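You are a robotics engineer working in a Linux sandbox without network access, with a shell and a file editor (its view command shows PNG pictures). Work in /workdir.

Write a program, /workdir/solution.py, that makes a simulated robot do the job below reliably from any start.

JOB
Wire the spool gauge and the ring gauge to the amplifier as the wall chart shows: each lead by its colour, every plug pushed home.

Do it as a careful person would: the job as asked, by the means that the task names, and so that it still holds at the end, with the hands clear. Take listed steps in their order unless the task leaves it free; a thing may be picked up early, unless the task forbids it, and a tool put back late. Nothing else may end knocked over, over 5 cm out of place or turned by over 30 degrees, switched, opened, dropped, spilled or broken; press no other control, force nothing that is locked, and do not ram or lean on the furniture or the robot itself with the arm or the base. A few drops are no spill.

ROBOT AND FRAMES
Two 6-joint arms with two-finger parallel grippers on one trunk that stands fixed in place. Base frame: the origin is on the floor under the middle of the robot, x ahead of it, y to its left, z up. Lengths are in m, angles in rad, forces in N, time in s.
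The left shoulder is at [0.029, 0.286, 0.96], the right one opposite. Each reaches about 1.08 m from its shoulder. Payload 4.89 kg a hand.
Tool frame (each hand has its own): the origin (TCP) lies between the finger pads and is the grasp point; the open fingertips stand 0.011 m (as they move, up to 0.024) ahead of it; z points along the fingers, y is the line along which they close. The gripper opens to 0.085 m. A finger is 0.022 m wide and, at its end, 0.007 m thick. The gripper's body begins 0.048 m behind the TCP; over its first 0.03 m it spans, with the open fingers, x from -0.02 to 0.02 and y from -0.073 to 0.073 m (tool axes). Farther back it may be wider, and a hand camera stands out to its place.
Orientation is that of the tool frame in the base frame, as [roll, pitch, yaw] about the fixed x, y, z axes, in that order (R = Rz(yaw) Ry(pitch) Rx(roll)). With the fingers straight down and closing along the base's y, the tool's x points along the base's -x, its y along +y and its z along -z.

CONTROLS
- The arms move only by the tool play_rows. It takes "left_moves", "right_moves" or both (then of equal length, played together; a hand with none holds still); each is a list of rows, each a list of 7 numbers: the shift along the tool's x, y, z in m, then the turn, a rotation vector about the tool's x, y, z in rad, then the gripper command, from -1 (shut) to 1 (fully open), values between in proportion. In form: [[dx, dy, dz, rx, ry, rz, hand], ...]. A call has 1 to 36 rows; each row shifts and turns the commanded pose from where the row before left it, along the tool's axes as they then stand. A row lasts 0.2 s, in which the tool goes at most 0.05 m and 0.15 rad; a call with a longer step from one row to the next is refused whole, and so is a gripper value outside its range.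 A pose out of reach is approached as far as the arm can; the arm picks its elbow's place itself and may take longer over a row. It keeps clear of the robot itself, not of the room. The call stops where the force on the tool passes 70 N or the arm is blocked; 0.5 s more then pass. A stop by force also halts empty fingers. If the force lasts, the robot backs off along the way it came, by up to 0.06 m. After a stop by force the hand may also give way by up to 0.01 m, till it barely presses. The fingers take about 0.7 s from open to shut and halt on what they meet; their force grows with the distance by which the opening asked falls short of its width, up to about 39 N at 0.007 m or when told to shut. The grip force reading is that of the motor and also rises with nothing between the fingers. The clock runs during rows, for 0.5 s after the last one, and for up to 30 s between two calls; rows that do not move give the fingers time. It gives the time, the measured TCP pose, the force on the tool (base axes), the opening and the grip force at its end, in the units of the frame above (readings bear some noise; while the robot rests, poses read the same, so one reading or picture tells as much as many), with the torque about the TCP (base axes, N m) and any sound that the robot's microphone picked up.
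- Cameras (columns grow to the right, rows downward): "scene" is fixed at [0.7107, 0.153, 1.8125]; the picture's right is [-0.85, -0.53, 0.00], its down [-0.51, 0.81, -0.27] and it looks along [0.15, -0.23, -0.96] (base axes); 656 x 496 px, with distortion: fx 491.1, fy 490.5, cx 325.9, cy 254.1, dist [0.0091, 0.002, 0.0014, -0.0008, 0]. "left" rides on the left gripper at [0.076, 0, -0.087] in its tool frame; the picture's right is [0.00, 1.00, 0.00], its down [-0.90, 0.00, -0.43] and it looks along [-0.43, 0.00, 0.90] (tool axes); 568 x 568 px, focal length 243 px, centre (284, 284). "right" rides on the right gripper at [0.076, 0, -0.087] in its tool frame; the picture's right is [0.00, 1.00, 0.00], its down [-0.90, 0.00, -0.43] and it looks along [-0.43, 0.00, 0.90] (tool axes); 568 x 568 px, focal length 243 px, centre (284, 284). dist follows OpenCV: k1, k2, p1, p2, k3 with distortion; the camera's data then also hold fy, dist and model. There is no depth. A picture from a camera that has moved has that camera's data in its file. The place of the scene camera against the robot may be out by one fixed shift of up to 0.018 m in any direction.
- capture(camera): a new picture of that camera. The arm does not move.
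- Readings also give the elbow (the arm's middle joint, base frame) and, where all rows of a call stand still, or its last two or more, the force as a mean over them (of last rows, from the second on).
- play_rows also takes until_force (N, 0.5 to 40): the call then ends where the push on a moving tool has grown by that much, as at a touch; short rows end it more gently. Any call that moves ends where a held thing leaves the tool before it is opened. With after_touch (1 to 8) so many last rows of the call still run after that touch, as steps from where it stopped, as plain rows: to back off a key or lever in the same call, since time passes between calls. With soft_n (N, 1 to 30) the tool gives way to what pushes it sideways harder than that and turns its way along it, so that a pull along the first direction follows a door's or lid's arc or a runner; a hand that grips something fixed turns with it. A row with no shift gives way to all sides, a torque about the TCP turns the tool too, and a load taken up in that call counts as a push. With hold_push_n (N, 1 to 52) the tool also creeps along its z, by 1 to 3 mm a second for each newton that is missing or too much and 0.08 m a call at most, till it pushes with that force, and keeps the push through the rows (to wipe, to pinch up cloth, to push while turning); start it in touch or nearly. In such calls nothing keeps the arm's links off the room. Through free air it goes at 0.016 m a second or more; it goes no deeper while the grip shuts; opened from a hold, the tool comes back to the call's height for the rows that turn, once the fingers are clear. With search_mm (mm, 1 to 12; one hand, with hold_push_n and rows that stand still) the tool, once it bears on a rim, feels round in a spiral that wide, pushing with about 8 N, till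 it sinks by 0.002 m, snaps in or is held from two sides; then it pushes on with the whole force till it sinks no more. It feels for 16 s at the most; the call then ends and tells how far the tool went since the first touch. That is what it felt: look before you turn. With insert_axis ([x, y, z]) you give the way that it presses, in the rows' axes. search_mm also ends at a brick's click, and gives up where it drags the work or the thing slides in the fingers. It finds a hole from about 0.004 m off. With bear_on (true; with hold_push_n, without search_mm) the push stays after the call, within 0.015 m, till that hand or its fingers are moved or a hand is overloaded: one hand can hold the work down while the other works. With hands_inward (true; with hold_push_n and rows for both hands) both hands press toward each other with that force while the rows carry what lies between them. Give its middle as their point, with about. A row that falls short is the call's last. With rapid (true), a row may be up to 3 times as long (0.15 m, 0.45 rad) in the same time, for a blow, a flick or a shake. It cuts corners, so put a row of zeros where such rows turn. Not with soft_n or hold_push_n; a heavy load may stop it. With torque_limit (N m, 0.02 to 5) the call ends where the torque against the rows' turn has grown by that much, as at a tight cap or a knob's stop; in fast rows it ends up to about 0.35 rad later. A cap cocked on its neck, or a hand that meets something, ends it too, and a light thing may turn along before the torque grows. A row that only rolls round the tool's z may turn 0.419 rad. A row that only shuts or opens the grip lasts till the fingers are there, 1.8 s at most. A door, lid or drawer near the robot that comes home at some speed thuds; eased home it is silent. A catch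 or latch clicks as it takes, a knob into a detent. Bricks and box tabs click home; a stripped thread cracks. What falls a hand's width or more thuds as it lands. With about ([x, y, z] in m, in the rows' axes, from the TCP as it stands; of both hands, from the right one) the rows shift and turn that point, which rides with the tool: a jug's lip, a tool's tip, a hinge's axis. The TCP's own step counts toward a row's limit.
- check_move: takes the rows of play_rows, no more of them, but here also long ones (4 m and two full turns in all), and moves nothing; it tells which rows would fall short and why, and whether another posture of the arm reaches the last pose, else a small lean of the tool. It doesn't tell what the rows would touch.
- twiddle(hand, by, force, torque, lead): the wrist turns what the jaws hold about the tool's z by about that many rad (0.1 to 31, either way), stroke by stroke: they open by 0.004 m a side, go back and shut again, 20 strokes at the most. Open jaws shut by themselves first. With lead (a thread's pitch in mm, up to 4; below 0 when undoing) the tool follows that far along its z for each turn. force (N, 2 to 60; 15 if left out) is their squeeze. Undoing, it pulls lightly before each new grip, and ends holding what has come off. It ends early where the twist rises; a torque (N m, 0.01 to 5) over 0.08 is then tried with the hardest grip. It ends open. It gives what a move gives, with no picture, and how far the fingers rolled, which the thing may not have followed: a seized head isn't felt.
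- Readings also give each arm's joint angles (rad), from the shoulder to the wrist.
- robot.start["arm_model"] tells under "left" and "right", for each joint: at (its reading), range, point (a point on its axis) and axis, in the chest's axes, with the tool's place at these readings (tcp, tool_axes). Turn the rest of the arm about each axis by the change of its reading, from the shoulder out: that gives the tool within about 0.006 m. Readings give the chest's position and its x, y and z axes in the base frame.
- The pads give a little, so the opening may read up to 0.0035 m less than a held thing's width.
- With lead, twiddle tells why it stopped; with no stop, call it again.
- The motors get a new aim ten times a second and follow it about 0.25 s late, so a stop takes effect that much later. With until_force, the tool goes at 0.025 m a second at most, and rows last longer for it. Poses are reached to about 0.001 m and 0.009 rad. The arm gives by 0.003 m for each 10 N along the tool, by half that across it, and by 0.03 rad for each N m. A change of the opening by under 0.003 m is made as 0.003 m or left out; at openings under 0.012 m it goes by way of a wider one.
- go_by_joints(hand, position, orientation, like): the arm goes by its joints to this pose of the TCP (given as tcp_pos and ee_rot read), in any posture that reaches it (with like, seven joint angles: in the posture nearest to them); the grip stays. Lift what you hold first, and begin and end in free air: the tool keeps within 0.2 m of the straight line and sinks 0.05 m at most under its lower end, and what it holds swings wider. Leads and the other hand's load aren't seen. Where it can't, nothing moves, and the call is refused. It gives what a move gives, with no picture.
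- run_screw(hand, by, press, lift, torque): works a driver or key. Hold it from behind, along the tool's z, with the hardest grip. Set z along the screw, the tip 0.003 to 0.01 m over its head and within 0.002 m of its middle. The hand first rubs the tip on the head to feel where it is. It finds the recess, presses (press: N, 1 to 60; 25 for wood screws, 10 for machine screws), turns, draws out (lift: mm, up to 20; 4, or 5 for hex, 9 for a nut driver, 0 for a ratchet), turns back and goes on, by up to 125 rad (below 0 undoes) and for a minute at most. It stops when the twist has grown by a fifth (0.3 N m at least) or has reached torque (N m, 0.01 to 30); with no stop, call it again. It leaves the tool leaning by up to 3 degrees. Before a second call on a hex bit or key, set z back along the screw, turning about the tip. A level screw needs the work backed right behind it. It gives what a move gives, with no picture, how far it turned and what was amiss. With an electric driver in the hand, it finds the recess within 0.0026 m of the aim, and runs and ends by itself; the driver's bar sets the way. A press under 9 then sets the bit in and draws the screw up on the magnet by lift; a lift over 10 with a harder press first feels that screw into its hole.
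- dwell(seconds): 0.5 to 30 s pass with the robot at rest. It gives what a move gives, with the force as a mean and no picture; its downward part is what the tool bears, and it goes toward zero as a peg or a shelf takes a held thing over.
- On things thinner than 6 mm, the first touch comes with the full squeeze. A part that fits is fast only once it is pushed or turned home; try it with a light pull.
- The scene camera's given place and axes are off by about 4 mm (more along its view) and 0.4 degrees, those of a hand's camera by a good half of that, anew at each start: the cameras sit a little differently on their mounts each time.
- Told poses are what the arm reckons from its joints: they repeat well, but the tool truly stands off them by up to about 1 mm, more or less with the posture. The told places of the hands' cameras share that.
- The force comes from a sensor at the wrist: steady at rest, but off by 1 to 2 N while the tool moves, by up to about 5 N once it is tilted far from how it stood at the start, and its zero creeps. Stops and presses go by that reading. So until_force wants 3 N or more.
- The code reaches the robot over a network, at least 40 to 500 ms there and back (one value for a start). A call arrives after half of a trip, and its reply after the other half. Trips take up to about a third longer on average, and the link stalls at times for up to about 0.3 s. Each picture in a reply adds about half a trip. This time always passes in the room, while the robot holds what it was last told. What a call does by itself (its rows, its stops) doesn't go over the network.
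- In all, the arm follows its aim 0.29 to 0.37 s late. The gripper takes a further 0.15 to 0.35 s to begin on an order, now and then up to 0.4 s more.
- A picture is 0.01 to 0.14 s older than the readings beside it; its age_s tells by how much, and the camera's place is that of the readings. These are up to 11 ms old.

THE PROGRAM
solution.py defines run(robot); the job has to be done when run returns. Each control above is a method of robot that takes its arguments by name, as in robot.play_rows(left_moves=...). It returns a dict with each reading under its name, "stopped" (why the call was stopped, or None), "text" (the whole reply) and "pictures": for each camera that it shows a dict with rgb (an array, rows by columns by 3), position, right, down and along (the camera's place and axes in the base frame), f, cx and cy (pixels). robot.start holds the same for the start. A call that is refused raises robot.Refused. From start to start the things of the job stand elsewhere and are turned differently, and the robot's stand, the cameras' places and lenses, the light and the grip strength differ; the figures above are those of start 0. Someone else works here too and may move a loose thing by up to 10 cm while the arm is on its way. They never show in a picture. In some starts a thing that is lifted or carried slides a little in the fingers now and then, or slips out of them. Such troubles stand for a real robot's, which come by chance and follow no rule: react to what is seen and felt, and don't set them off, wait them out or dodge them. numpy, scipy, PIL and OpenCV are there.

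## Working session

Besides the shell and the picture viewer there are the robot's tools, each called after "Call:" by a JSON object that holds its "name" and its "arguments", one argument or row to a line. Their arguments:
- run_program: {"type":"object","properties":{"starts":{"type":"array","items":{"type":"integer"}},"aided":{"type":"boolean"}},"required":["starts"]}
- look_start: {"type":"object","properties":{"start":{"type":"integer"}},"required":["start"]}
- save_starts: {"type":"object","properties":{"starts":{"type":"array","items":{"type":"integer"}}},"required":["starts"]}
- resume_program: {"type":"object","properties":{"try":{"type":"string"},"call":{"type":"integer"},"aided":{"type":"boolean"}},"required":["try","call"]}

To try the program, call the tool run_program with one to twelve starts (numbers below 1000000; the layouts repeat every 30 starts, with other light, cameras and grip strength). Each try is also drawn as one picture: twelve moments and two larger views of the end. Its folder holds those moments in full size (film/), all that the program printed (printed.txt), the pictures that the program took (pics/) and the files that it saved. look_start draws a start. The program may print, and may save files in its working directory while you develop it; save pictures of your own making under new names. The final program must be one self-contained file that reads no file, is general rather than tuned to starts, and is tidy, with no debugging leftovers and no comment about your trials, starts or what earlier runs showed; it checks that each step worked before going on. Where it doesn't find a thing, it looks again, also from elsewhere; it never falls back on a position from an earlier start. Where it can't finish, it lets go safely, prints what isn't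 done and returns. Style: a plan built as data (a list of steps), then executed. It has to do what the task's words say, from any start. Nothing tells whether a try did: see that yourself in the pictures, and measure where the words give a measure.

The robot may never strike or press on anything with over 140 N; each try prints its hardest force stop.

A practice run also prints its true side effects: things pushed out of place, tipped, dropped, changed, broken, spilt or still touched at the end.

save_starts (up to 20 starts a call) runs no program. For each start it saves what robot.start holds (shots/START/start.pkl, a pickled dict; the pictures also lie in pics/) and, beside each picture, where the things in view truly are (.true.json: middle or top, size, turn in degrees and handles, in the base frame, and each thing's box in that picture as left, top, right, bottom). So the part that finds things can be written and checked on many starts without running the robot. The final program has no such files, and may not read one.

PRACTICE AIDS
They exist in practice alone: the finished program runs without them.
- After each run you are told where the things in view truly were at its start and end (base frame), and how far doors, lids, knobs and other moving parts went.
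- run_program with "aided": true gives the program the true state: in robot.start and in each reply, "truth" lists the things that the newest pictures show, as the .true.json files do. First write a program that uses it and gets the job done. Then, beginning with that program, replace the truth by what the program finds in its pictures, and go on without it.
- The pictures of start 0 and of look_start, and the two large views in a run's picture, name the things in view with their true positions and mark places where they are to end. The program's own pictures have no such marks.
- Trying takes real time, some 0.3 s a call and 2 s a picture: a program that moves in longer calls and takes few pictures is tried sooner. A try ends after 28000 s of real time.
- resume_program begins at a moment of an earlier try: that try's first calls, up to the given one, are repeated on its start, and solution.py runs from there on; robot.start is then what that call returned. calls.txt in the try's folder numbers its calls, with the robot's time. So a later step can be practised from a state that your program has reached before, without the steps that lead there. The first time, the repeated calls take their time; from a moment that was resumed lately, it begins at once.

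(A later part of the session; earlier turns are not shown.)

```bash
cd /workdir && ls && wc -l m1_see.py m2_arm.py m3_job.py dev.py && cat m1_see.py
```

```text
build.sh
cam.py
dev.py
explib.py
lib.py
m1_see.py
m2_arm.py
m3_job.py
mont.py
mosaic.py
p_aided.py
p_base.py
p_see.py
pics
runs
seq.py
shots
show.py
solution.py
start0
stats.py
t_crop.py
t_hand.py
t_ins.py
t_reach.py
t_see.py
t_util.py
tmp
tri.py
  304 m1_see.py
   97 m2_arm.py
  373 m3_job.py
   44 dev.py
  818 total
"""Wires the spool gauge and the ring gauge to the amplifier as the wall chart shows.

Once the sockets are found, places are given in the bench frame: its origin lies on the table under
socket 3, x points into the units' faces and y to the left. A place on the table is a complex number x + iy.
"""
from collections import namedtuple

import cv2
import numpy as np
from scipy import ndimage
from scipy.optimize import least_squares
from scipy.spatial.transform import Rotation

AHEAD, LEFT, UP = np.eye(3)
SOCKETS = {"A": 0.262, "B": 0.220, "C": 0.178, "1": 0.084, "2": 0.042, "3": 0.0,
           "4": -0.042, "5": -0.084, "D": -0.183, "E": -0.227}
SOCKET_HEIGHT, RING_RADIUS, HOLE_RADIUS = 0.032, 0.0087, 0.0032
PLUG_WIDTH, PLUG_TO_PIN_TIP, HOME_DEPTH = 0.012, 0.023, 0.0138
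SHADES = {"red": (1.67, 0.52, 0.48), "yellow": (2.0, 1.48, 0.45),
          "green": (0.45, 1.25, 0.72), "blue": (0.39, 0.85, 1.42)}

Plug = namedtuple("Plug", "place yaw score")


def point(place, height=0.0):
    return np.array([np.real(place), np.imag(place), height])


def socket_point(name):
    return point(1j * SOCKETS[name], SOCKET_HEIGHT)


def ramp(value, low, high):
    return np.clip((value - low) / (high - low), 0, 1)


def grid(origin, rows, row_axis, columns, column_axis):
    return origin + rows[:, None, None] * row_axis + columns[None, :, None] * column_axis


# ---------------------------------------------------------------- pictures and sockets

class View:
    """A hand camera's picture in units of the mat's colour, its place corrected by the error of the camera's mount."""

    def __init__(self, picture, position, axes, mount, mat_colour):
        self.rgb = np.ascontiguousarray(picture["rgb"][..., :3] / mat_colour, dtype=np.float32)
        self.focal = picture["f"]
        self.centre = np.array([picture["cx"], picture["cy"]]) - 0.5
        self.told_position, self.told_axes = position, axes
        self.set_mount(mount)

    def set_mount(self, mount):
        self.position = self.told_position + mount[:3] @ self.told_axes
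        self.axes = Rotation.from_rotvec(mount[3:]).as_matrix() @ self.told_axes

    def project(self, points):
        local = (points - self.position) @ self.axes.T
        return local[..., :2] / np.maximum(local[..., 2:], 1e-3) * self.focal + self.centre

    def sees(self, points):
        return np.all(abs(self.project(points) - self.centre) < self.centre - 1, axis=-1)

    def sample(self, points):
        pixels = self.project(points).astype(np.float32)
        return cv2.remap(self.rgb, pixels, None, cv2.INTER_LINEAR, borderMode=cv2.BORDER_REPLICATE)


def ring_scores(view, centre, half_width, half_height, cell):
    """How much each point of an upright face looks like a socket's ring, with the points' heights and sideways places."""
    def span(half):
        return np.arange(-round(half / cell), round(half / cell) + 1) * cell

    rim = round(0.011 / cell) * cell
    radius = np.hypot(*np.meshgrid(span(rim), span(rim)))
    ring = np.clip(0.5 + np.minimum(RING_RADIUS - radius, radius - HOLE_RADIUS) / max(cell, 0.001), 0, 1)
    heights, places = span(half_height), span(half_width)
    face = view.sample(grid(centre, span(heights[-1] + rim), UP, span(places[-1] + rim), LEFT)).mean(-1)
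    return np.nan_to_num(cv2.matchTemplate(face, ring.astype(np.float32), cv2.TM_CCOEFF_NORMED)), heights, places


def find_socket_row(view):
    """The best match of the whole row of sockets: its score and the place of socket 3, in the base frame."""
    cell, best = 0.0015, (0, None)
    for depth in np.arange(0.72, 1.0, 0.004):
        centre = np.array([depth, 0, 0.775])
        scores, heights, places = ring_scores(view, centre, 0.55, 0.04, cell)
        scores = cv2.dilate(np.clip(scores, 0, 1) ** 2, np.ones((2, 2)))
        total = np.mean([ndimage.shift(scores, (0, -round(y / cell)), order=0) for y in SOCKETS.values()], 0)
        row, column = np.unravel_index(total.argmax(), total.shape)
        if total.max() > best[0]:
            best = (total.max(), centre + heights[row] * UP + places[column] * LEFT)
    return best


def find_ring(view, guess):
    """The pixel of the ring near a guessed point, or None."""
    def peak(before, top, after):
        return cell * (before - after) / min(2 * (before - 2 * top + after), -1e-9)

    cell = 0.0004
    scores, heights, places = ring_scores(view, guess, 0.012, 0.012, cell)
    row, column = np.unravel_index(scores.argmax(), scores.shape)
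    if scores.max() < 0.85 or not (0 < row < len(heights) - 1 and 0 < column < len(places) - 1):
        return None
    height = heights[row] + peak(*scores[row - 1:row + 2, column])
    place = places[column] + peak(*scores[row, column - 1:column + 2])
    return view.project(guess + height * UP + place * LEFT)


def fit_bench(views):
    """Fits the bench frame's shift and turn and the camera's mount to the rings in several views."""
    sightings = [(view, socket_point(name), find_ring(view, socket_point(name))) for view in views for name in SOCKETS]
    sightings = [sighting for sighting in sightings if sighting[2] is not None]
    if len(sightings) < 10:
        return None

    def misfit(guess):
        for view in views:
            view.set_mount(guess[4:])
        turn = Rotation.from_euler("z", guess[3])
        misses = [(view.project(guess[:3] + turn.apply(ring)) - pixel) / 0.3 for view, ring, pixel in sightings]
        return np.concatenate(misses + [guess[4:7] / 0.003, guess[7:] / 0.005])

    fit = least_squares(misfit, np.zeros(10), x_scale=1e-3, loss="soft_l1").x
    return fit[:3], fit[3], fit[4:]


# ---------------------------------------------------------------- leads and plugs

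def chroma(rgb):
    """How far and which way colours lie from grey, much the same in light and shade."""
    grey = np.mean(rgb, -1, keepdims=True)
    return (rgb - grey) / (grey + 0.15)


def colour_shares(rgb, ground):
    """How much each pixel has of each lead's colour. The pixels and the brightness round them count the mat as 1."""
    tone = chroma(rgb)
    strength = np.linalg.norm(tone, axis=-1) + 1e-6
    shares = {"white": ramp(rgb.mean(-1) / ground, 1.12, 1.6) * ramp(strength, 0.35, 0.25)}
    for colour, shade in SHADES.items():
        pure = chroma(np.array(shade))
        along = tone @ pure / np.linalg.norm(pure)
        shares[colour] = ramp(along / np.linalg.norm(pure), 0.3, 0.75) * ramp(along / strength, 0.84, 0.92)
    return shares


def patch(along, across, step=0.0015):
    """Points on a rectangle, given by its ranges along and across a plug."""
    along, across = (np.linspace(low, high, round((high - low) / step) + 1) for low, high in (along, across))
    return (along[:, None] + 1j * across).ravel()


def both_sides(points):
    return np.concatenate([points, points.conj()])


BODY = patch((-0.012, 0.014), (-0.0052, 0.0052))
FLANKS = both_sides(patch((-0.011, 0.013), (0.007, 0.010)))
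NOSE = patch((0.016, 0.019), (-0.005, 0.005))
BOOT = patch((-0.0195, -0.0155), (-0.001, 0.001))
TAIL = patch((-0.029, -0.024), (-0.0007, 0.0007))
CABLE = patch((-0.010, 0.010), (-0.0007, 0.0007))
CABLE_ROOM = both_sides(patch((-0.014, 0.014), (0.005, 0.020)))
FINGER_ROOM = both_sides(patch((-0.014, 0.010), (0.008, 0.020)))
RESTING_ROOM = patch((-0.030, 0.026), (-0.024, 0.024), 0.002)


class Scan:
    """A square of the table as seen from straight above, sorted into the leads' colours."""
    CELL = 0.001

    def __init__(self, view, centre, half_size):
        span = np.arange(-half_size, half_size, self.CELL)
        points = grid(point(centre, PLUG_WIDTH / 2), span, AHEAD, span, LEFT)
        self.places = points[..., 0] + 1j * points[..., 1]
        self.nadir, self.height = complex(*view.position[:2]), view.position[2] - PLUG_WIDTH / 2
        rgb, seen = view.sample(points), view.sees(points)
        ground = np.maximum(cv2.medianBlur((rgb.mean(-1) * 80).clip(0, 255).astype(np.uint8), 35) / 80, 0.1)
        self.shares = {colour: share * seen for colour, share in colour_shares(rgb, ground).items()}
        self.dark = ramp(rgb.mean(-1) / ground, 0.9, 0.6) * seen
        self.clutter = np.max(list(self.shares.values()), 0)

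    def mean(self, image, places, yaws, points, outline=False):
        """The image's mean over points laid out round each place. An outline grows as the plug is seen aslant."""
        turns = np.exp(1j * np.reshape(yaws, (-1, 1)))
        places = np.reshape(places, (-1, 1))
        if outline:
            slant = (places - self.nadir) / self.height / turns
            points = points.real * (1 + 0.33 * abs(slant.real)) + 1j * points.imag * (1 + 0.75 * abs(slant.imag))
        cells = (places + turns * points - self.places[0, 0]) / self.CELL
        return ndimage.map_coordinates(image, [cells.real, cells.imag], order=1, mode="nearest").mean(1)

    def plug_scores(self, colour, places, yaws):
        own = self.shares[colour]
        covered = 0.6 * (self.clutter - own)
        body = self.mean(own + covered, places, yaws, BODY, outline=True)
        flanks, nose = (self.mean(own, places, yaws, part, outline=True) for part in (FLANKS, NOSE))
        boot = self.mean(np.clip(self.dark + covered - own, 0, 1), places, yaws, BOOT)
        tail = self.mean(own + covered, places, yaws, TAIL)
        return body * (1 - 0.7 * flanks) * (1 - 0.3 * nose) * (0.5 + 0.5 * boot) * (0.6 + 0.4 * tail)

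    def plugs(self, colour):
        """The plugs of this colour that lie on the table, the surest first."""
        filled = ndimage.uniform_filter(self.shares[colour], 9) * (self.places.real < -0.015)
        order = np.argsort(-filled[::2, ::2], axis=None)[:1200]
        places = self.places[::2, ::2].flat[order[filled[::2, ::2].flat[order] > 0.55]]
        places, yaws = (part.ravel() for part in np.meshgrid(places, np.radians(np.arange(-180, 180, 12))))
        scores = np.append(self.plug_scores(colour, places, yaws), 0)
        shifts, turns = np.meshgrid(patch((-0.003, 0.003), (-0.003, 0.003)), np.linspace(-0.15, 0.15, 7))
        found = []
        while scores.max() > 0.4:
            place, yaw = places[scores.argmax()], yaws[scores.argmax()]
            scores[scores.argmax()] = 0
            for size in (1, 0.4):
                near = self.plug_scores(colour, place + size * shifts, yaw + size * turns)
                place, yaw = place + size * shifts.flat[near.argmax()], yaw + size * turns.flat[near.argmax()]
            if near.max() > 0.53:
                found.append(Plug(place, yaw, near.max()))
            offsets = (places - place) * np.exp(-1j * yaw)
            scores[:-1][(abs(offsets.real) < 0.022) & (abs(offsets.imag) < 0.010)] = 0
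        return found

    def is_covered(self, colour, plug):
        return self.mean(self.clutter - self.shares[colour], plug.place, plug.yaw, BODY)[0] > 0.12

    def crowding(self, plug):
        """The share of the fingers' room beside a plug that other things take up."""
        return self.mean(self.clutter, plug.place, plug.yaw, FINGER_ROOM)[0]

    def free_place(self, wish, reach, plug):
        """The clearest place near the wished one for this plug to lie."""
        places = wish + patch((-reach, reach), (-reach, reach), 0.005)
        places = places[(places.real < -0.05) & (places.real > -0.2) & (places.imag > -0.24)]
        others = self.clutter * (abs(self.places - plug.place) > 0.025)
        taken = self.mean(others, places, np.zeros(len(places)), RESTING_ROOM)
        return places[np.argmin(taken + 0.5 * abs(places - wish))]

    def way_along(self, colour, start):
        """How far each point lies from start along the cable; bare table counts as much longer."""
        cost = np.where(self.shares[colour] > 0.4, 1, np.where(self.clutter + self.dark > 0.5, 2, 12)) * self.CELL
        way = np.where(abs(self.places - start) < 0.008, 0.0, 9.0)
        for _ in range(400):
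            way = np.minimum(way, cv2.erode(way, np.ones((3, 3))) + cost)
        return way

    def cable_grips(self, colour, end, from_far_end):
        """Where to grip the cable near a plug at end, or near its other plug: place, yaw toward that plug and length to it."""
        own = self.shares[colour] > 0.6
        way = self.way_along(colour, end)
        own &= way < 0.45
        if not own.any():
            return []
        if from_far_end:
            way = way[own].max() - way
        chosen = own & (way > 0.03) & (way < 0.2) & (self.places.real > -0.27) & (self.places.real < -0.02)
        places, lengths = self.places[chosen][::3], way[chosen][::3]
        turns = np.radians(np.arange(-90, 90, 10))
        straight = np.array([self.mean(self.shares[colour], places, np.full(len(places), turn), CABLE) for turn in turns])
        yaws = turns[straight.argmax(0)]
        ahead, behind = (self.mean(way, places, yaws, np.array([step])) for step in (0.006, -0.006))
        yaws = np.angle(np.exp(1j * yaws) * np.where(ahead < behind, 1, -1))
        cost = lengths + self.mean(self.clutter, places, yaws, CABLE_ROOM) + 0.3 * (1 - straight.max(0))
        return [(places[i], yaws[i], lengths[i]) for i in np.argsort(cost)]


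def plug_end(view, colour, centre, rotation, corner, across):
    """The ray, in a plug's axes, past the edge near this corner where the plug's colour ends, and the edge's sharpness."""
    eye = rotation.inv().apply(view.position - centre)[[0, 2]]
    expected = eye[0] + (corner[0] - eye[0]) * eye[1] / (eye[1] - corner[1])
    along = expected + np.arange(-0.010, 0.008, 0.0002)
    rgb = view.sample(grid(centre, along, rotation.apply(AHEAD), np.array(across), rotation.apply(LEFT))).mean(1)
    pure = np.full(3, 0.6) if colour == "white" else SHADES[colour] - np.mean(SHADES[colour])
    falls = -10 * ndimage.gaussian_filter1d(rgb @ pure / (pure @ SHADES.get(colour, [1.9] * 3)), 4, order=1, mode="nearest")
    return eye, np.array([along[falls.argmax()], 0]), falls.max()


BOOT_END, BODY_FRONT = np.array([-0.0221, 0.002]), np.array([0.013, 0.0055])
ON_CABLE, BESIDE_PIN = (-0.0008, 0, 0.0008), (-0.004, -0.003, 0.003, 0.004)


def held_plug_error(view, colour, centre, rotation):
    """How much higher and more nose-up a held plug sits than expected, or None if it is not seen."""
    ends = [plug_end(view, colour, centre, rotation, *feature) for feature in ((BOOT_END, ON_CABLE), (BODY_FRONT, BESIDE_PIN))]
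    if min(sharpness for _, _, sharpness in ends) < 0.1:
        return None

    def misfit(error):
        corners = [complex(*corner) * np.exp(1j * error[1]) + 1j * error[0] for corner in (BOOT_END, BODY_FRONT)]
        return [np.angle((corner - complex(*eye)) / complex(*(edge - eye))) for corner, (eye, edge, _) in zip(corners, ends)]

    return least_squares(misfit, np.zeros(2), x_scale=[0.001, 0.05]).x


def socket_gap(view, colour, socket):
    """How far the plug in a socket stands out from home, or None if no plug of this colour is in it."""
    home = socket_point(socket) - HOME_DEPTH * AHEAD
    eye, edge, sharpness = plug_end(view, colour, home, Rotation.identity(), BODY_FRONT, BESIDE_PIN)
    body = view.sample(grid(home, np.arange(-0.010, 0.004, 0.001), AHEAD, np.array(BESIDE_PIN), LEFT))
    if sharpness < 0.1 or colour_shares(body, 0.8)[colour].mean() < 0.5:
        return None
    return BODY_FRONT[0] - eye[0] - (edge[0] - eye[0]) * (1 - BODY_FRONT[1] / eye[1])
```

```bash
cd /workdir && cat m2_arm.py && cat dev.py && cat build.sh
```

```text
# ---------------------------------------------------------------- the arms

TILT = np.radians(15)
OPEN, AJAR = 0.085, 0.024
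COMFORTABLE_STRETCH = 0.90


def hand_rotation(yaw=0.0, tilt=TILT):
    """Fingers down, closing across the direction yaw, their tips leaning that way by tilt."""
    return Rotation.from_euler("ZY", [yaw, np.pi - tilt])


def clears_units(position, rotation):
    """Whether the fingers, the gripper's body and the camera keep off the units with the tool at this pose."""
    corners = [(x * half_x + middle, y * half_y, z) for x in (-1, 1) for y in (-1, 1) for middle, half_x, half_y, z in
               ((0, 0.011, 0.02, 0.024), (0, 0.012, 0.046, -0.035), (0, 0.02, 0.066, -0.06), (0.076, 0.03, 0.03, -0.07))]
    x, y, z = (position + rotation.apply(corners)).T
    return not np.any((x > np.where(z < 0.075, -0.004, 0.012)) & (y < 0.32))


class Arm:
    """One arm, moved by absolute poses in its own estimate of the bench frame."""

    def __init__(self, robot, side):
        self.robot, self.side, self.sign = robot, side, 1 if side == "left" else -1
        self.reading = robot.start
        self.origin, self.turn = np.zeros(3), Rotation.identity()
        self.mount, self.mat_colour = np.zeros(6), np.ones(3)
        self.grip = 1.0
        self.aim, self.aim_rotation = self.position, self.rotation

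    @property
    def position(self):
        return self.turn.inv().apply(self.reading[self.side + "_tcp_pos"] - self.origin)

    @property
    def rotation(self):
        return self.turn.inv() * Rotation.from_euler("xyz", self.reading[self.side + "_ee_rot"])

    @property
    def opening(self):
        return self.reading[self.side + "_opening"]

    def shift_frame(self, origin, yaw=0.0):
        turn = Rotation.from_euler("z", yaw)
        self.origin, self.turn = self.origin + self.turn.apply(origin), self.turn * turn
        self.aim, self.aim_rotation = turn.inv().apply(self.aim - origin), turn.inv() * self.aim_rotation

    def stretch(self, position, rotation):
        """The distance from the shoulder to the wrist with the tool at this pose."""
        wrist = self.origin + self.turn.apply(position - rotation.apply([0, 0, 0.242]))
        return np.linalg.norm(wrist - [0.06, 0.42 * self.sign, 0.96])

    def play(self, rows, **options):
        self.reading = self.robot.play_rows(**{self.side + "_moves": np.array(rows).tolist()}, **options)
        return not self.reading["stopped"]

    def move(self, position, rotation=None, opening=None, step=0.04, rest=0, loaded=False, **options):
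        """Moves straight to a pose and tells whether it got there. Under a load, the tool may lag behind its aim."""
        rotation = self.aim_rotation if rotation is None else rotation
        if opening is not None:
            self.grip = 2 * opening / OPEN - 1
        shift, turn = position - self.aim, (self.aim_rotation.inv() * rotation).as_rotvec()
        count = int(np.clip(np.ceil(max(np.linalg.norm(shift) / step, np.linalg.norm(turn) / 0.12)), 1, 36 - rest))
        stages = [self.aim_rotation * Rotation.from_rotvec(turn * row / count) for row in range(count)]
        rows = [[*stage.inv().apply(shift / count), *turn / count, self.grip] for stage in stages]
        arrived = self.play(rows + [[0] * 6 + [self.grip]] * rest, **options)
        part = 1 if arrived else np.clip((self.position - self.aim) @ shift / max(shift @ shift, 1e-12), 0, 1)
        self.aim, self.aim_rotation = self.aim + part * shift, self.aim_rotation * Rotation.from_rotvec(part * turn)
        if not loaded:
            self.trust_reading(0.3 if np.linalg.norm(self.position - self.aim) < 0.003 else 1)
        return arrived

    def trust_reading(self, weight=1):
        """Keeps the reckoned aim from drifting away from the measured pose."""
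        error = (self.aim_rotation.inv() * self.rotation).as_rotvec()
        self.aim = self.aim + weight * (self.position - self.aim)
        self.aim_rotation = self.aim_rotation * Rotation.from_rotvec(weight * error)

    def set_opening(self, opening):
        self.grip = 2 * opening / OPEN - 1
        self.play([[0] * 6 + [self.grip]])

    def rise(self, height):
        if self.aim[2] < height:
            self.move(np.append(self.aim[:2], height))

    def stand_by(self):
        self.move(self.turn.inv().apply([0.58, 0.34 * self.sign, 1.02] - self.origin), hand_rotation(tilt=0))

    def look(self):
        picture = self.robot.capture(camera=self.side)["pictures"][self.side]
        position = self.turn.inv().apply(picture["position"] - self.origin)
        axes = self.turn.inv().apply([picture[axis] for axis in ("right", "down", "along")])
        return View(picture, position, axes, self.mount, self.mat_colour)



# ======== development wrapper
import pickle, inspect, traceback, time
np.set_printoptions(precision=4, suppress=True, linewidth=200)
LOG, TEXT = [], []
def _fmt(a):
    if isinstance(a, Plug): return 'P(%.0f,%.0f,%.0fd,%.2f)' % (a.place.real*1000, a.place.imag*1000, np.degrees(a.yaw), a.score)
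    if isinstance(a, (list, tuple)): return '[' + ' '.join(map(_fmt, a)) + ']'
    if isinstance(a, (float, np.floating)): return '%.4f' % a
    if isinstance(a, complex): return '(%.0f,%.0f)' % (a.real*1000, a.imag*1000)
    return str(a)
def note(*a): TEXT.append('# ' + ' '.join(map(_fmt, a)))
_print = print
def print(*a): note('PRINT', *a); _print(*a)
def _who():
    return next((f.function for f in inspect.stack(0)[2:] if f.function not in ('play', 'move', 'look', 'scan', 'rise', 'set_opening', '_who')), '')
class _Proxy:
    def __init__(s, robot): s.robot, s.start, s.Refused, s.n, s.last = robot, robot.start, robot.Refused, 0, None
    def __getattr__(s, name):
        def call(**k):
            s.n += 1; s.last = getattr(s.robot, name)(**k); return s.last
        return call
_play, _look = Arm.play, Arm.look
def play(self, rows, **o):
    ok = _play(self, rows, **o); r = self.reading
    extra = [l for l in r['text'].split('\n') if not l.startswith(('left', 'right', 'chest', 't:', 'stopped'))]
    TEXT.append('%d %s t%.0f %s %s F%s o%.1f %s %s %s' % (self.robot.n, self.side[0], r['t'], _who(), (self.position*1000).round(1), np.round(r[self.side+'_contact_force'], 1), self.opening*1000, ','.join('%s=%s' % (k[:6], v) for k, v in o.items() if k != 'insert_axis'), r['stopped'] or '', ' '.join(extra)))
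    return ok
def look(self):
    v = _look(self); r = self.robot.last; tag = _who()
    truth = [dict(t, local=self.turn.inv().apply(np.array(t['centre']) - self.origin)) for t in r.get('truth') or [] if t['name'].endswith('plug')]
    TEXT.append('%d look %d %s' % (self.robot.n, len(LOG), tag))
    p = r['pictures'][self.side]
    LOG.append(dict(tag=tag, side=self.side, n=self.robot.n, png=cv2.imencode('.png', np.ascontiguousarray(p['rgb']))[1].tobytes(), f=p['f'], cx=p['cx'], cy=p['cy'], position=v.told_position, axes=v.told_axes,
        mount=self.mount.copy(), mat=self.mat_colour.copy(), truth=truth, tcp=self.position, rot=self.rotation.as_matrix(), opening=self.opening, origin=self.origin.copy()))
    return v
Arm.play, Arm.look = play, look
_run = run
def run(robot):
    try: _run(_Proxy(robot))
    except Exception: _print(traceback.format_exc()[-600:]); TEXT.append(traceback.format_exc())
    finally:
        pickle.dump(LOG, open('log.pkl', 'wb')); open('trace.txt', 'w').write('\n'.join(TEXT) + '\n')
cat m1_see.py m2_arm.py m3_job.py > lib.py; cat lib.py dev.py > solution.py; python -c "import solution"
```

```bash
cd /workdir && cat m3_job.py
```

```text
# ---------------------------------------------------------------- the job

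CHART = {"red": ("A", "2"), "yellow": ("B", "3"), "blue": ("C", "1"), "green": ("5", "D"), "white": ("4", "E")}

# A step takes a lead's loose plugs, named from left to right, to sockets or to places on the table. The long leads are
# laid aside till the short ones are in, so that no wired lead comes to lie on a loose plug.
PLAN = [
    ("yellow", [-0.07 + 0.41j, -0.07 + 0.355j]),
    ("red", ["A", -0.06 + 0.22j]),
    ("blue", ["C", "1"]),
    ("white", [-0.06 + 0.025j, -0.06 - 0.03j]),
    ("green", ["5", "D"]),
    ("white", ["4", -0.06 - 0.133j]),
    ("white", ["E"]),
    ("red", ["2"]),
    ("yellow", ["B", "3"]),
]

SURVEY_POSES = [(0.68, 0.08, 0.92), (0.70, -0.02, 0.92), (0.66, 0.2, 0.95)]
CALIBRATION_POSES = [(-0.10, 0.13, 0.125, 0, 0), (-0.06, 0.05, 0.095, 40, 15), (-0.06, 0.13, 0.095, -40, 15),
                     (-0.06, 0.13, 0.095, 0, 45), (-0.05, 0.2, 0.075, 0, 20), (-0.05, 0.05, 0.075, 0, 20)]
SWEEP = (0.22, 0.02, -0.16, 0.38)
GRASP_BEHIND, GRASP_HEIGHT, CARRY_HEIGHT, LOOK_HEIGHT = 0.009, 0.0275, 0.085, 0.19
CABLE_WIDTH, LEAD_SPAN = 0.004, 0.27
HOME_TOLERANCE = 0.0016


class Trouble(Exception):
    """Something did not work, and the hand holds nothing."""


class NoGrip(Trouble):
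    """The fingers cannot take a plug where it lies."""


def grasp_pose(place, yaw):
    return point(place - GRASP_BEHIND * np.exp(1j * yaw), GRASP_HEIGHT), hand_rotation(yaw)


def can_grasp(place, yaw):
    return abs(yaw) < np.radians(125) and clears_units(*grasp_pose(place, yaw))


def target_place(target):
    return 1j * SOCKETS[target] - HOME_DEPTH if target in SOCKETS else target


class Job:
    def __init__(self, robot):
        self.arms = [Arm(robot, side) for side in ("left", "right")]
        self.wired = set()
        self.last_seen = {}

    # ---- choosing an arm and looking

    def use(self, arm):
        if arm is not self.arm:
            self.arm.rise(LOOK_HEIGHT)
            self.arm.stand_by()
            self.arm = arm

    def use_arm_for(self, *places):
        """Changes arms if the other one reaches the places with more ease, and tells whether they are in easy reach."""
        def stretch(arm):
            return max(arm.stretch(*grasp_pose(place, 0)) for place in places)

        best = min(self.arms, key=stretch)
        if stretch(self.arm) > min(stretch(best) + 0.04, max(stretch(best), COMFORTABLE_STRETCH)):
            self.use(best)
        return stretch(self.arm) <= COMFORTABLE_STRETCH

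    def find_bench(self):
        self.arms[1].stand_by()
        for position in SURVEY_POSES:
            self.arm.move(np.array(position), hand_rotation(tilt=np.radians(35)), rest=1)
            score, socket = find_socket_row(self.arm.look())
            if score > 0.55:
                break
        else:
            raise Trouble("the sockets were not found")
        for arm in reversed(self.arms):
            self.use(arm)
            arm.shift_frame(socket - SOCKET_HEIGHT * UP)
            self.calibrate()

    def calibrate(self):
        """Sets the arm's bench frame, its camera's mount and the mat's colour from several looks at the sockets."""
        arm, views = self.arm, []
        for x, y, z, yaw, tilt in CALIBRATION_POSES:
            rotation = hand_rotation(np.radians(yaw * arm.sign), np.radians(tilt))
            arm.move(np.array([x, y * arm.sign, z]), rotation, AJAR, rest=1)
            views.append(arm.look())
        mat = grid(np.zeros(3), np.arange(-0.24, -0.08, 0.003), AHEAD, np.arange(-0.24, 0.3, 0.003), LEFT)
        arm.mat_colour = np.median(views[0].sample(mat)[views[0].sees(mat)], 0)
        fit = fit_bench(views)
        if fit is None:
            raise Trouble("the sockets were not seen clearly")
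        origin, yaw, arm.mount = fit
        arm.shift_frame(origin, yaw)

    def look_down(self, y):
        """A view of the table from above, from as near to y as the arm comes."""
        self.use_arm_for(-0.05 + 1j * y)
        position, rotation = np.array([-0.09, y, LOOK_HEIGHT]), hand_rotation(tilt=0)
        for _ in range(20):
            if self.arm.stretch(position, rotation) > COMFORTABLE_STRETCH:
                position += 0.01 * self.arm.sign * LEFT
        self.arm.move(position, rotation, OPEN, rest=1)
        return self.arm.look()

    def overview(self, y):
        scan = Scan(self.look_down(y), -0.14 + 1j * y, 0.19)
        for colour in set(CHART) - set(self.last_seen):
            plugs = scan.plugs(colour)[:2]
            if len(plugs) == 2:
                self.last_seen[colour] = np.mean([plug.place.imag for plug in plugs])
        return scan

    def find_plugs(self, colour, count, laid):
        """A scan and so many loose plugs of a lead from left to right, leaving out one that was just laid down."""
        known = self.last_seen.get(colour)
        wishes = list(SWEEP) if known is None else [known, known + 0.09, known - 0.09, *SWEEP]
        for y in wishes:
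            for _ in range(2):
                scan = self.overview(np.clip(y, -0.24, 0.42))
                plugs = [plug for plug in scan.plugs(colour) if laid is None or abs(plug.place - laid) > 0.025][:count]
                middle = np.mean([plug.place.imag for plug in plugs] or [y])
                if abs(middle - y) < 0.09:
                    break
                y = middle
            if plugs:
                self.last_seen[colour] = middle
            if len(plugs) == count:
                return scan, sorted(plugs, key=lambda plug: -plug.place.imag)
        return None, []

    # ---- handling

    def holds(self, width):
        return abs(self.arm.opening - width) < 0.002

    def lower(self, position, rotation=None):
        """Comes down to a pose gently, or to just above whatever is met first."""
        arm = self.arm
        if arm.aim[2] < position[2] + 0.016 or arm.move(position + 0.014 * UP, rotation, until_force=5):
            if arm.move(position, rotation, step=0.002, until_force=4):
                return
        arm.move(arm.position + 0.001 * UP)

    def let_go(self):
        self.arm.set_opening(AJAR)
        self.arm.rise(CARRY_HEIGHT)

    def pick(self, colour, plug):
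        """Takes a plug off the table and gives its middle in the tool's axes."""
        arm = self.arm
        position, rotation = grasp_pose(plug.place, plug.yaw)
        arm.move(np.append(position[:2], CARRY_HEIGHT), rotation, AJAR, rest=1)
        scan = Scan(arm.look(), plug.place, 0.06)
        near = [seen for seen in scan.plugs(colour) if abs(seen.place - plug.place) < 0.016 and np.cos(seen.yaw - plug.yaw) > 0.8]
        if not near:
            raise Trouble("the plug is not where it was")
        plug, crowding = near[0], scan.crowding(near[0])
        note(plug, crowding)
        position, rotation = grasp_pose(plug.place, plug.yaw)
        arm.move(np.append(position[:2], CARRY_HEIGHT - 0.015), rotation, until_force=5)
        for over_cables in (False, True)[int(crowding > 0.04):]:
            self.lower(position + over_cables * CABLE_WIDTH * UP)
            if arm.position[2] > GRASP_HEIGHT + 0.007:
                break
            arm.set_opening(0)
            if self.holds(PLUG_WIDTH):
                return arm.rotation.inv().apply(point(plug.place, PLUG_WIDTH / 2) - arm.position) * [1, 0, 1]
            if arm.opening < 0.002:
                raise Trouble("the fingers shut on nothing")
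            arm.set_opening(AJAR)
        raise NoGrip("the fingers have no room at the plug")

    def carry(self, place, width, yaw=0.0, height=CARRY_HEIGHT):
        """Lifts what the hand holds and brings the tool over a place, minding the pull of the lead."""
        arm = self.arm
        for position, rotation in ((np.append(arm.aim[:2], height), None), (point(place, height), hand_rotation(yaw))):
            for force in (6, 8, 10):
                arrived = arm.move(position, rotation, until_force=force)
                if not self.holds(width):
                    raise Trouble("it slipped out of the fingers")
                if arrived:
                    break
            else:
                self.lower(np.append(arm.aim[:2], GRASP_HEIGHT + CABLE_WIDTH))
                raise Trouble("the lead is caught")

    def put_down(self, held, place):
        position = point(place, PLUG_WIDTH / 2 + 0.001) - hand_rotation().apply(held)
        self.carry(complex(*position[:2]), PLUG_WIDTH)
        self.lower(position)
        self.let_go()

    def draw_out(self, colour, scan, end, from_far_end=False):
        """Lifts a plug that the fingers cannot take by its cable, and lays it out in a clear place, pointing ahead."""
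        arm = self.arm
        for place, yaw, length in scan.cable_grips(colour, end, from_far_end):
            hand_yaw = yaw if abs(yaw) < np.radians(100) else yaw - np.copysign(np.pi, yaw)
            if can_grasp(place, hand_yaw):
                break
        else:
            raise Trouble("the cable has no free stretch")
        position, rotation = grasp_pose(place, hand_yaw)
        note("DRAW", place, yaw, length)
        arm.move(np.append(position[:2], CARRY_HEIGHT), rotation, AJAR)
        self.lower(position)
        arm.set_opening(0)
        if not self.holds(CABLE_WIDTH):
            raise Trouble("no grip on the cable")
        hanging = min(length, 0.1) + 0.02
        arm.move(arm.aim + point(-0.5 * hanging * np.exp(1j * yaw), 0.02), until_force=6)
        goal = scan.free_place(place, 0.08, Plug(place, yaw, 0))
        turned = 0 if hand_yaw == yaw else -np.copysign(np.radians(100), yaw)
        self.carry(goal - 0.4 * hanging, CABLE_WIDTH, turned, GRASP_HEIGHT + hanging)
        arm.move(point(max(goal.real - hanging, -0.27) + 1j * goal.imag, GRASP_HEIGHT + 0.008), until_force=5)
        self.let_go()
        self.last_seen[colour] = goal.imag

    # ---- plugging in

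    def push(self, touching):
        """Pushes the held plug along the socket's axis till it has snapped in and goes no deeper; gives the depth reached."""
        arm, snapped = self.arm, False
        for force in (28, 34, 40, 40):
            arm.move(touching + 0.028 * AHEAD, step=0.0015, loaded=True, until_force=force)
            depth = arm.position[0] - touching[0]
            if snapped or depth < 0.004 or not self.holds(PLUG_WIDTH):
                break
            snapped = "snap" in arm.reading["text"]
        return depth

    def insert(self, colour, held, socket):
        """Brings the held plug's pin into a socket, by where the camera sees the plug in the fingers."""
        arm, tip = self.arm, socket_point(socket) - PLUG_TO_PIN_TIP * AHEAD
        waiting = tip - 0.014 * AHEAD - hand_rotation().apply(held)
        for offset in (0, 0, 0.002, -0.002):
            arm.move(waiting, hand_rotation(), step=0.01, rest=1, until_force=20)
            if not self.holds(PLUG_WIDTH):
                return
            level = arm.rotation * hand_rotation().inv()
            error = held_plug_error(arm.look(), colour, arm.position + arm.rotation.apply(held), level)
            note("ERR", error if error is None else [error[0] * 1000, np.degrees(error[1])])
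            if error is None or abs(error[1]) > np.radians(10):
                break
            rise, pitch = (value if abs(value) > noise else 0 for value, noise in zip(error, (0.001, np.radians(2))))
            rotation = hand_rotation(tilt=TILT - pitch)
            touching = tip + (offset - rise) * UP - rotation.apply(held)
            arm.move(touching - 0.004 * AHEAD, rotation)
            depth = self.push(touching)
            note("depth", depth)
            if depth > 0.004:
                return
            held = held - hand_rotation().inv().apply(depth * AHEAD)
        arm.move(waiting - 0.01 * AHEAD, hand_rotation())
        self.put_down(held, -0.08 + 1j * SOCKETS[socket])
        raise Trouble("the pin did not go in")

    def release_at(self, colour, socket):
        """Lets go at a socket and gives the gap that is seen between the plug and home."""
        arm = self.arm
        arm.move(arm.position, loaded=True)
        arm.set_opening(AJAR + 0.002)
        arm.move(arm.aim + [-0.005, 0, 0.04], rest=1)
        gap = socket_gap(arm.look(), colour, socket)
        note("GAP", gap)
        return gap

    def seat(self, colour, socket, gap):
        """Takes hold of a plug that stands out of its socket again, until it is seen to be home."""
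        arm = self.arm
        for _ in range(3):
            if gap is None or gap < HOME_TOLERANCE:
                break
            middle = socket_point(socket) - (HOME_DEPTH + gap) * AHEAD
            position = grasp_pose(complex(*middle[:2]), 0)[0] + (SOCKET_HEIGHT - PLUG_WIDTH / 2 - 0.002) * UP
            arm.move(position + 0.04 * UP, hand_rotation(), AJAR)
            self.lower(position)
            arm.set_opening(0)
            self.insert(colour, arm.rotation.inv().apply(middle - arm.position) * [1, 0, 1], socket)
            gap = self.release_at(colour, socket)
        if gap is None:
            self.last_seen[colour] = SOCKETS[socket]
            raise Trouble(f"the plug is not in socket {socket}")
        self.wired.add(socket)

    def plug_in(self, colour, held, socket):
        waiting = socket_point(socket) - (PLUG_TO_PIN_TIP + 0.02) * AHEAD - hand_rotation().apply(held)
        self.carry(complex(*waiting[:2]), PLUG_WIDTH)
        self.insert(colour, held, socket)
        self.seat(colour, socket, self.release_at(colour, socket))

    # ---- the steps

    def bring(self, colour, scan, plug, target):
        """Takes one plug to its target; gives the place where it was laid down, if it was."""
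        in_reach = self.use_arm_for(plug.place, target_place(target))
        if not in_reach:
            self.use_arm_for(plug.place)
        held = self.pick(colour, plug)
        if target in SOCKETS and self.arm.stretch(*grasp_pose(target_place(target), 0)) <= COMFORTABLE_STRETCH + 0.01:
            return self.plug_in(colour, held, target)
        place = target_place(target) - 0.07 if target in SOCKETS else scan.free_place(target, 0.015, plug)
        self.put_down(held, place)
        return place

    def carry_out(self, colour, targets):
        """Carries out one step of the plan. Of two plugs, the one that leads the way goes first."""
        targets = [target for target in targets if target not in self.wired]
        laid, blocked, troubles = None, False, 0
        while targets and troubles < 7:
            try:
                scan, plugs = self.find_plugs(colour, len(targets), laid)
                note("STEP", colour, targets, plugs)
                if not plugs:
                    troubles += 1
                    self.uncover(colour, laid)
                    continue
                first = -int(sum(plug.place.imag for plug in plugs) > sum(target_place(target).imag for target in targets))
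                plug, target = plugs[first], targets[first]
                if blocked or scan.is_covered(colour, plug) or not can_grasp(plug.place, plug.yaw):
                    blocked, troubles = False, troubles + 1
                    self.draw_out(colour, scan, plug.place)
                    continue
                place = self.bring(colour, scan, plug, target)
                if place is not None and target in SOCKETS:
                    self.last_seen[colour], troubles = place.imag, troubles + 1
                    continue
                targets.remove(target)
                laid = place if targets else laid
                if targets:
                    self.last_seen[colour] = plugs[first + 1].place.imag
                elif place is not None:
                    self.last_seen[colour] = np.mean([spot.imag for spot in (place, laid) if spot is not None])
                else:
                    self.last_seen[colour] = np.imag(laid or 0)
            except Trouble as trouble:
                print(f"{colour} lead: {trouble}")
                blocked, troubles = isinstance(trouble, NoGrip), troubles + 1
                self.let_go()

    def uncover(self, colour, laid):
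        """Draws out the hidden end of a lead, which is found by following the cable from the other end."""
        ends = [target_place(socket) for socket in CHART[colour] if socket in self.wired] + ([] if laid is None else [laid])
        scan = self.overview(np.mean([self.last_seen.get(colour, 0)] + [end.imag for end in ends]))
        ends += [plug.place for plug in scan.plugs(colour)]
        if not ends:
            raise Trouble("its plugs were not found")
        self.draw_out(colour, scan, ends[0], from_far_end=True)

    def inspect(self):
        """Looks at every socket, pushes home what stands out, and forgets plugs that are gone."""
        for group in ("ABC", "123", "45DE"):
            view = self.look_down(np.mean([SOCKETS[socket] for socket in group]))
            for colour, sockets in CHART.items():
                for socket in set(sockets) & set(group) & self.wired:
                    note("FINAL", socket, socket_gap(view, colour, socket))


def run(robot):
    job = Job(robot)
    job.find_bench()
    for colour, targets in PLAN:
        job.carry_out(colour, targets)
    job.inspect()
    job.arm.stand_by()
    print(sorted(job.wired))
```

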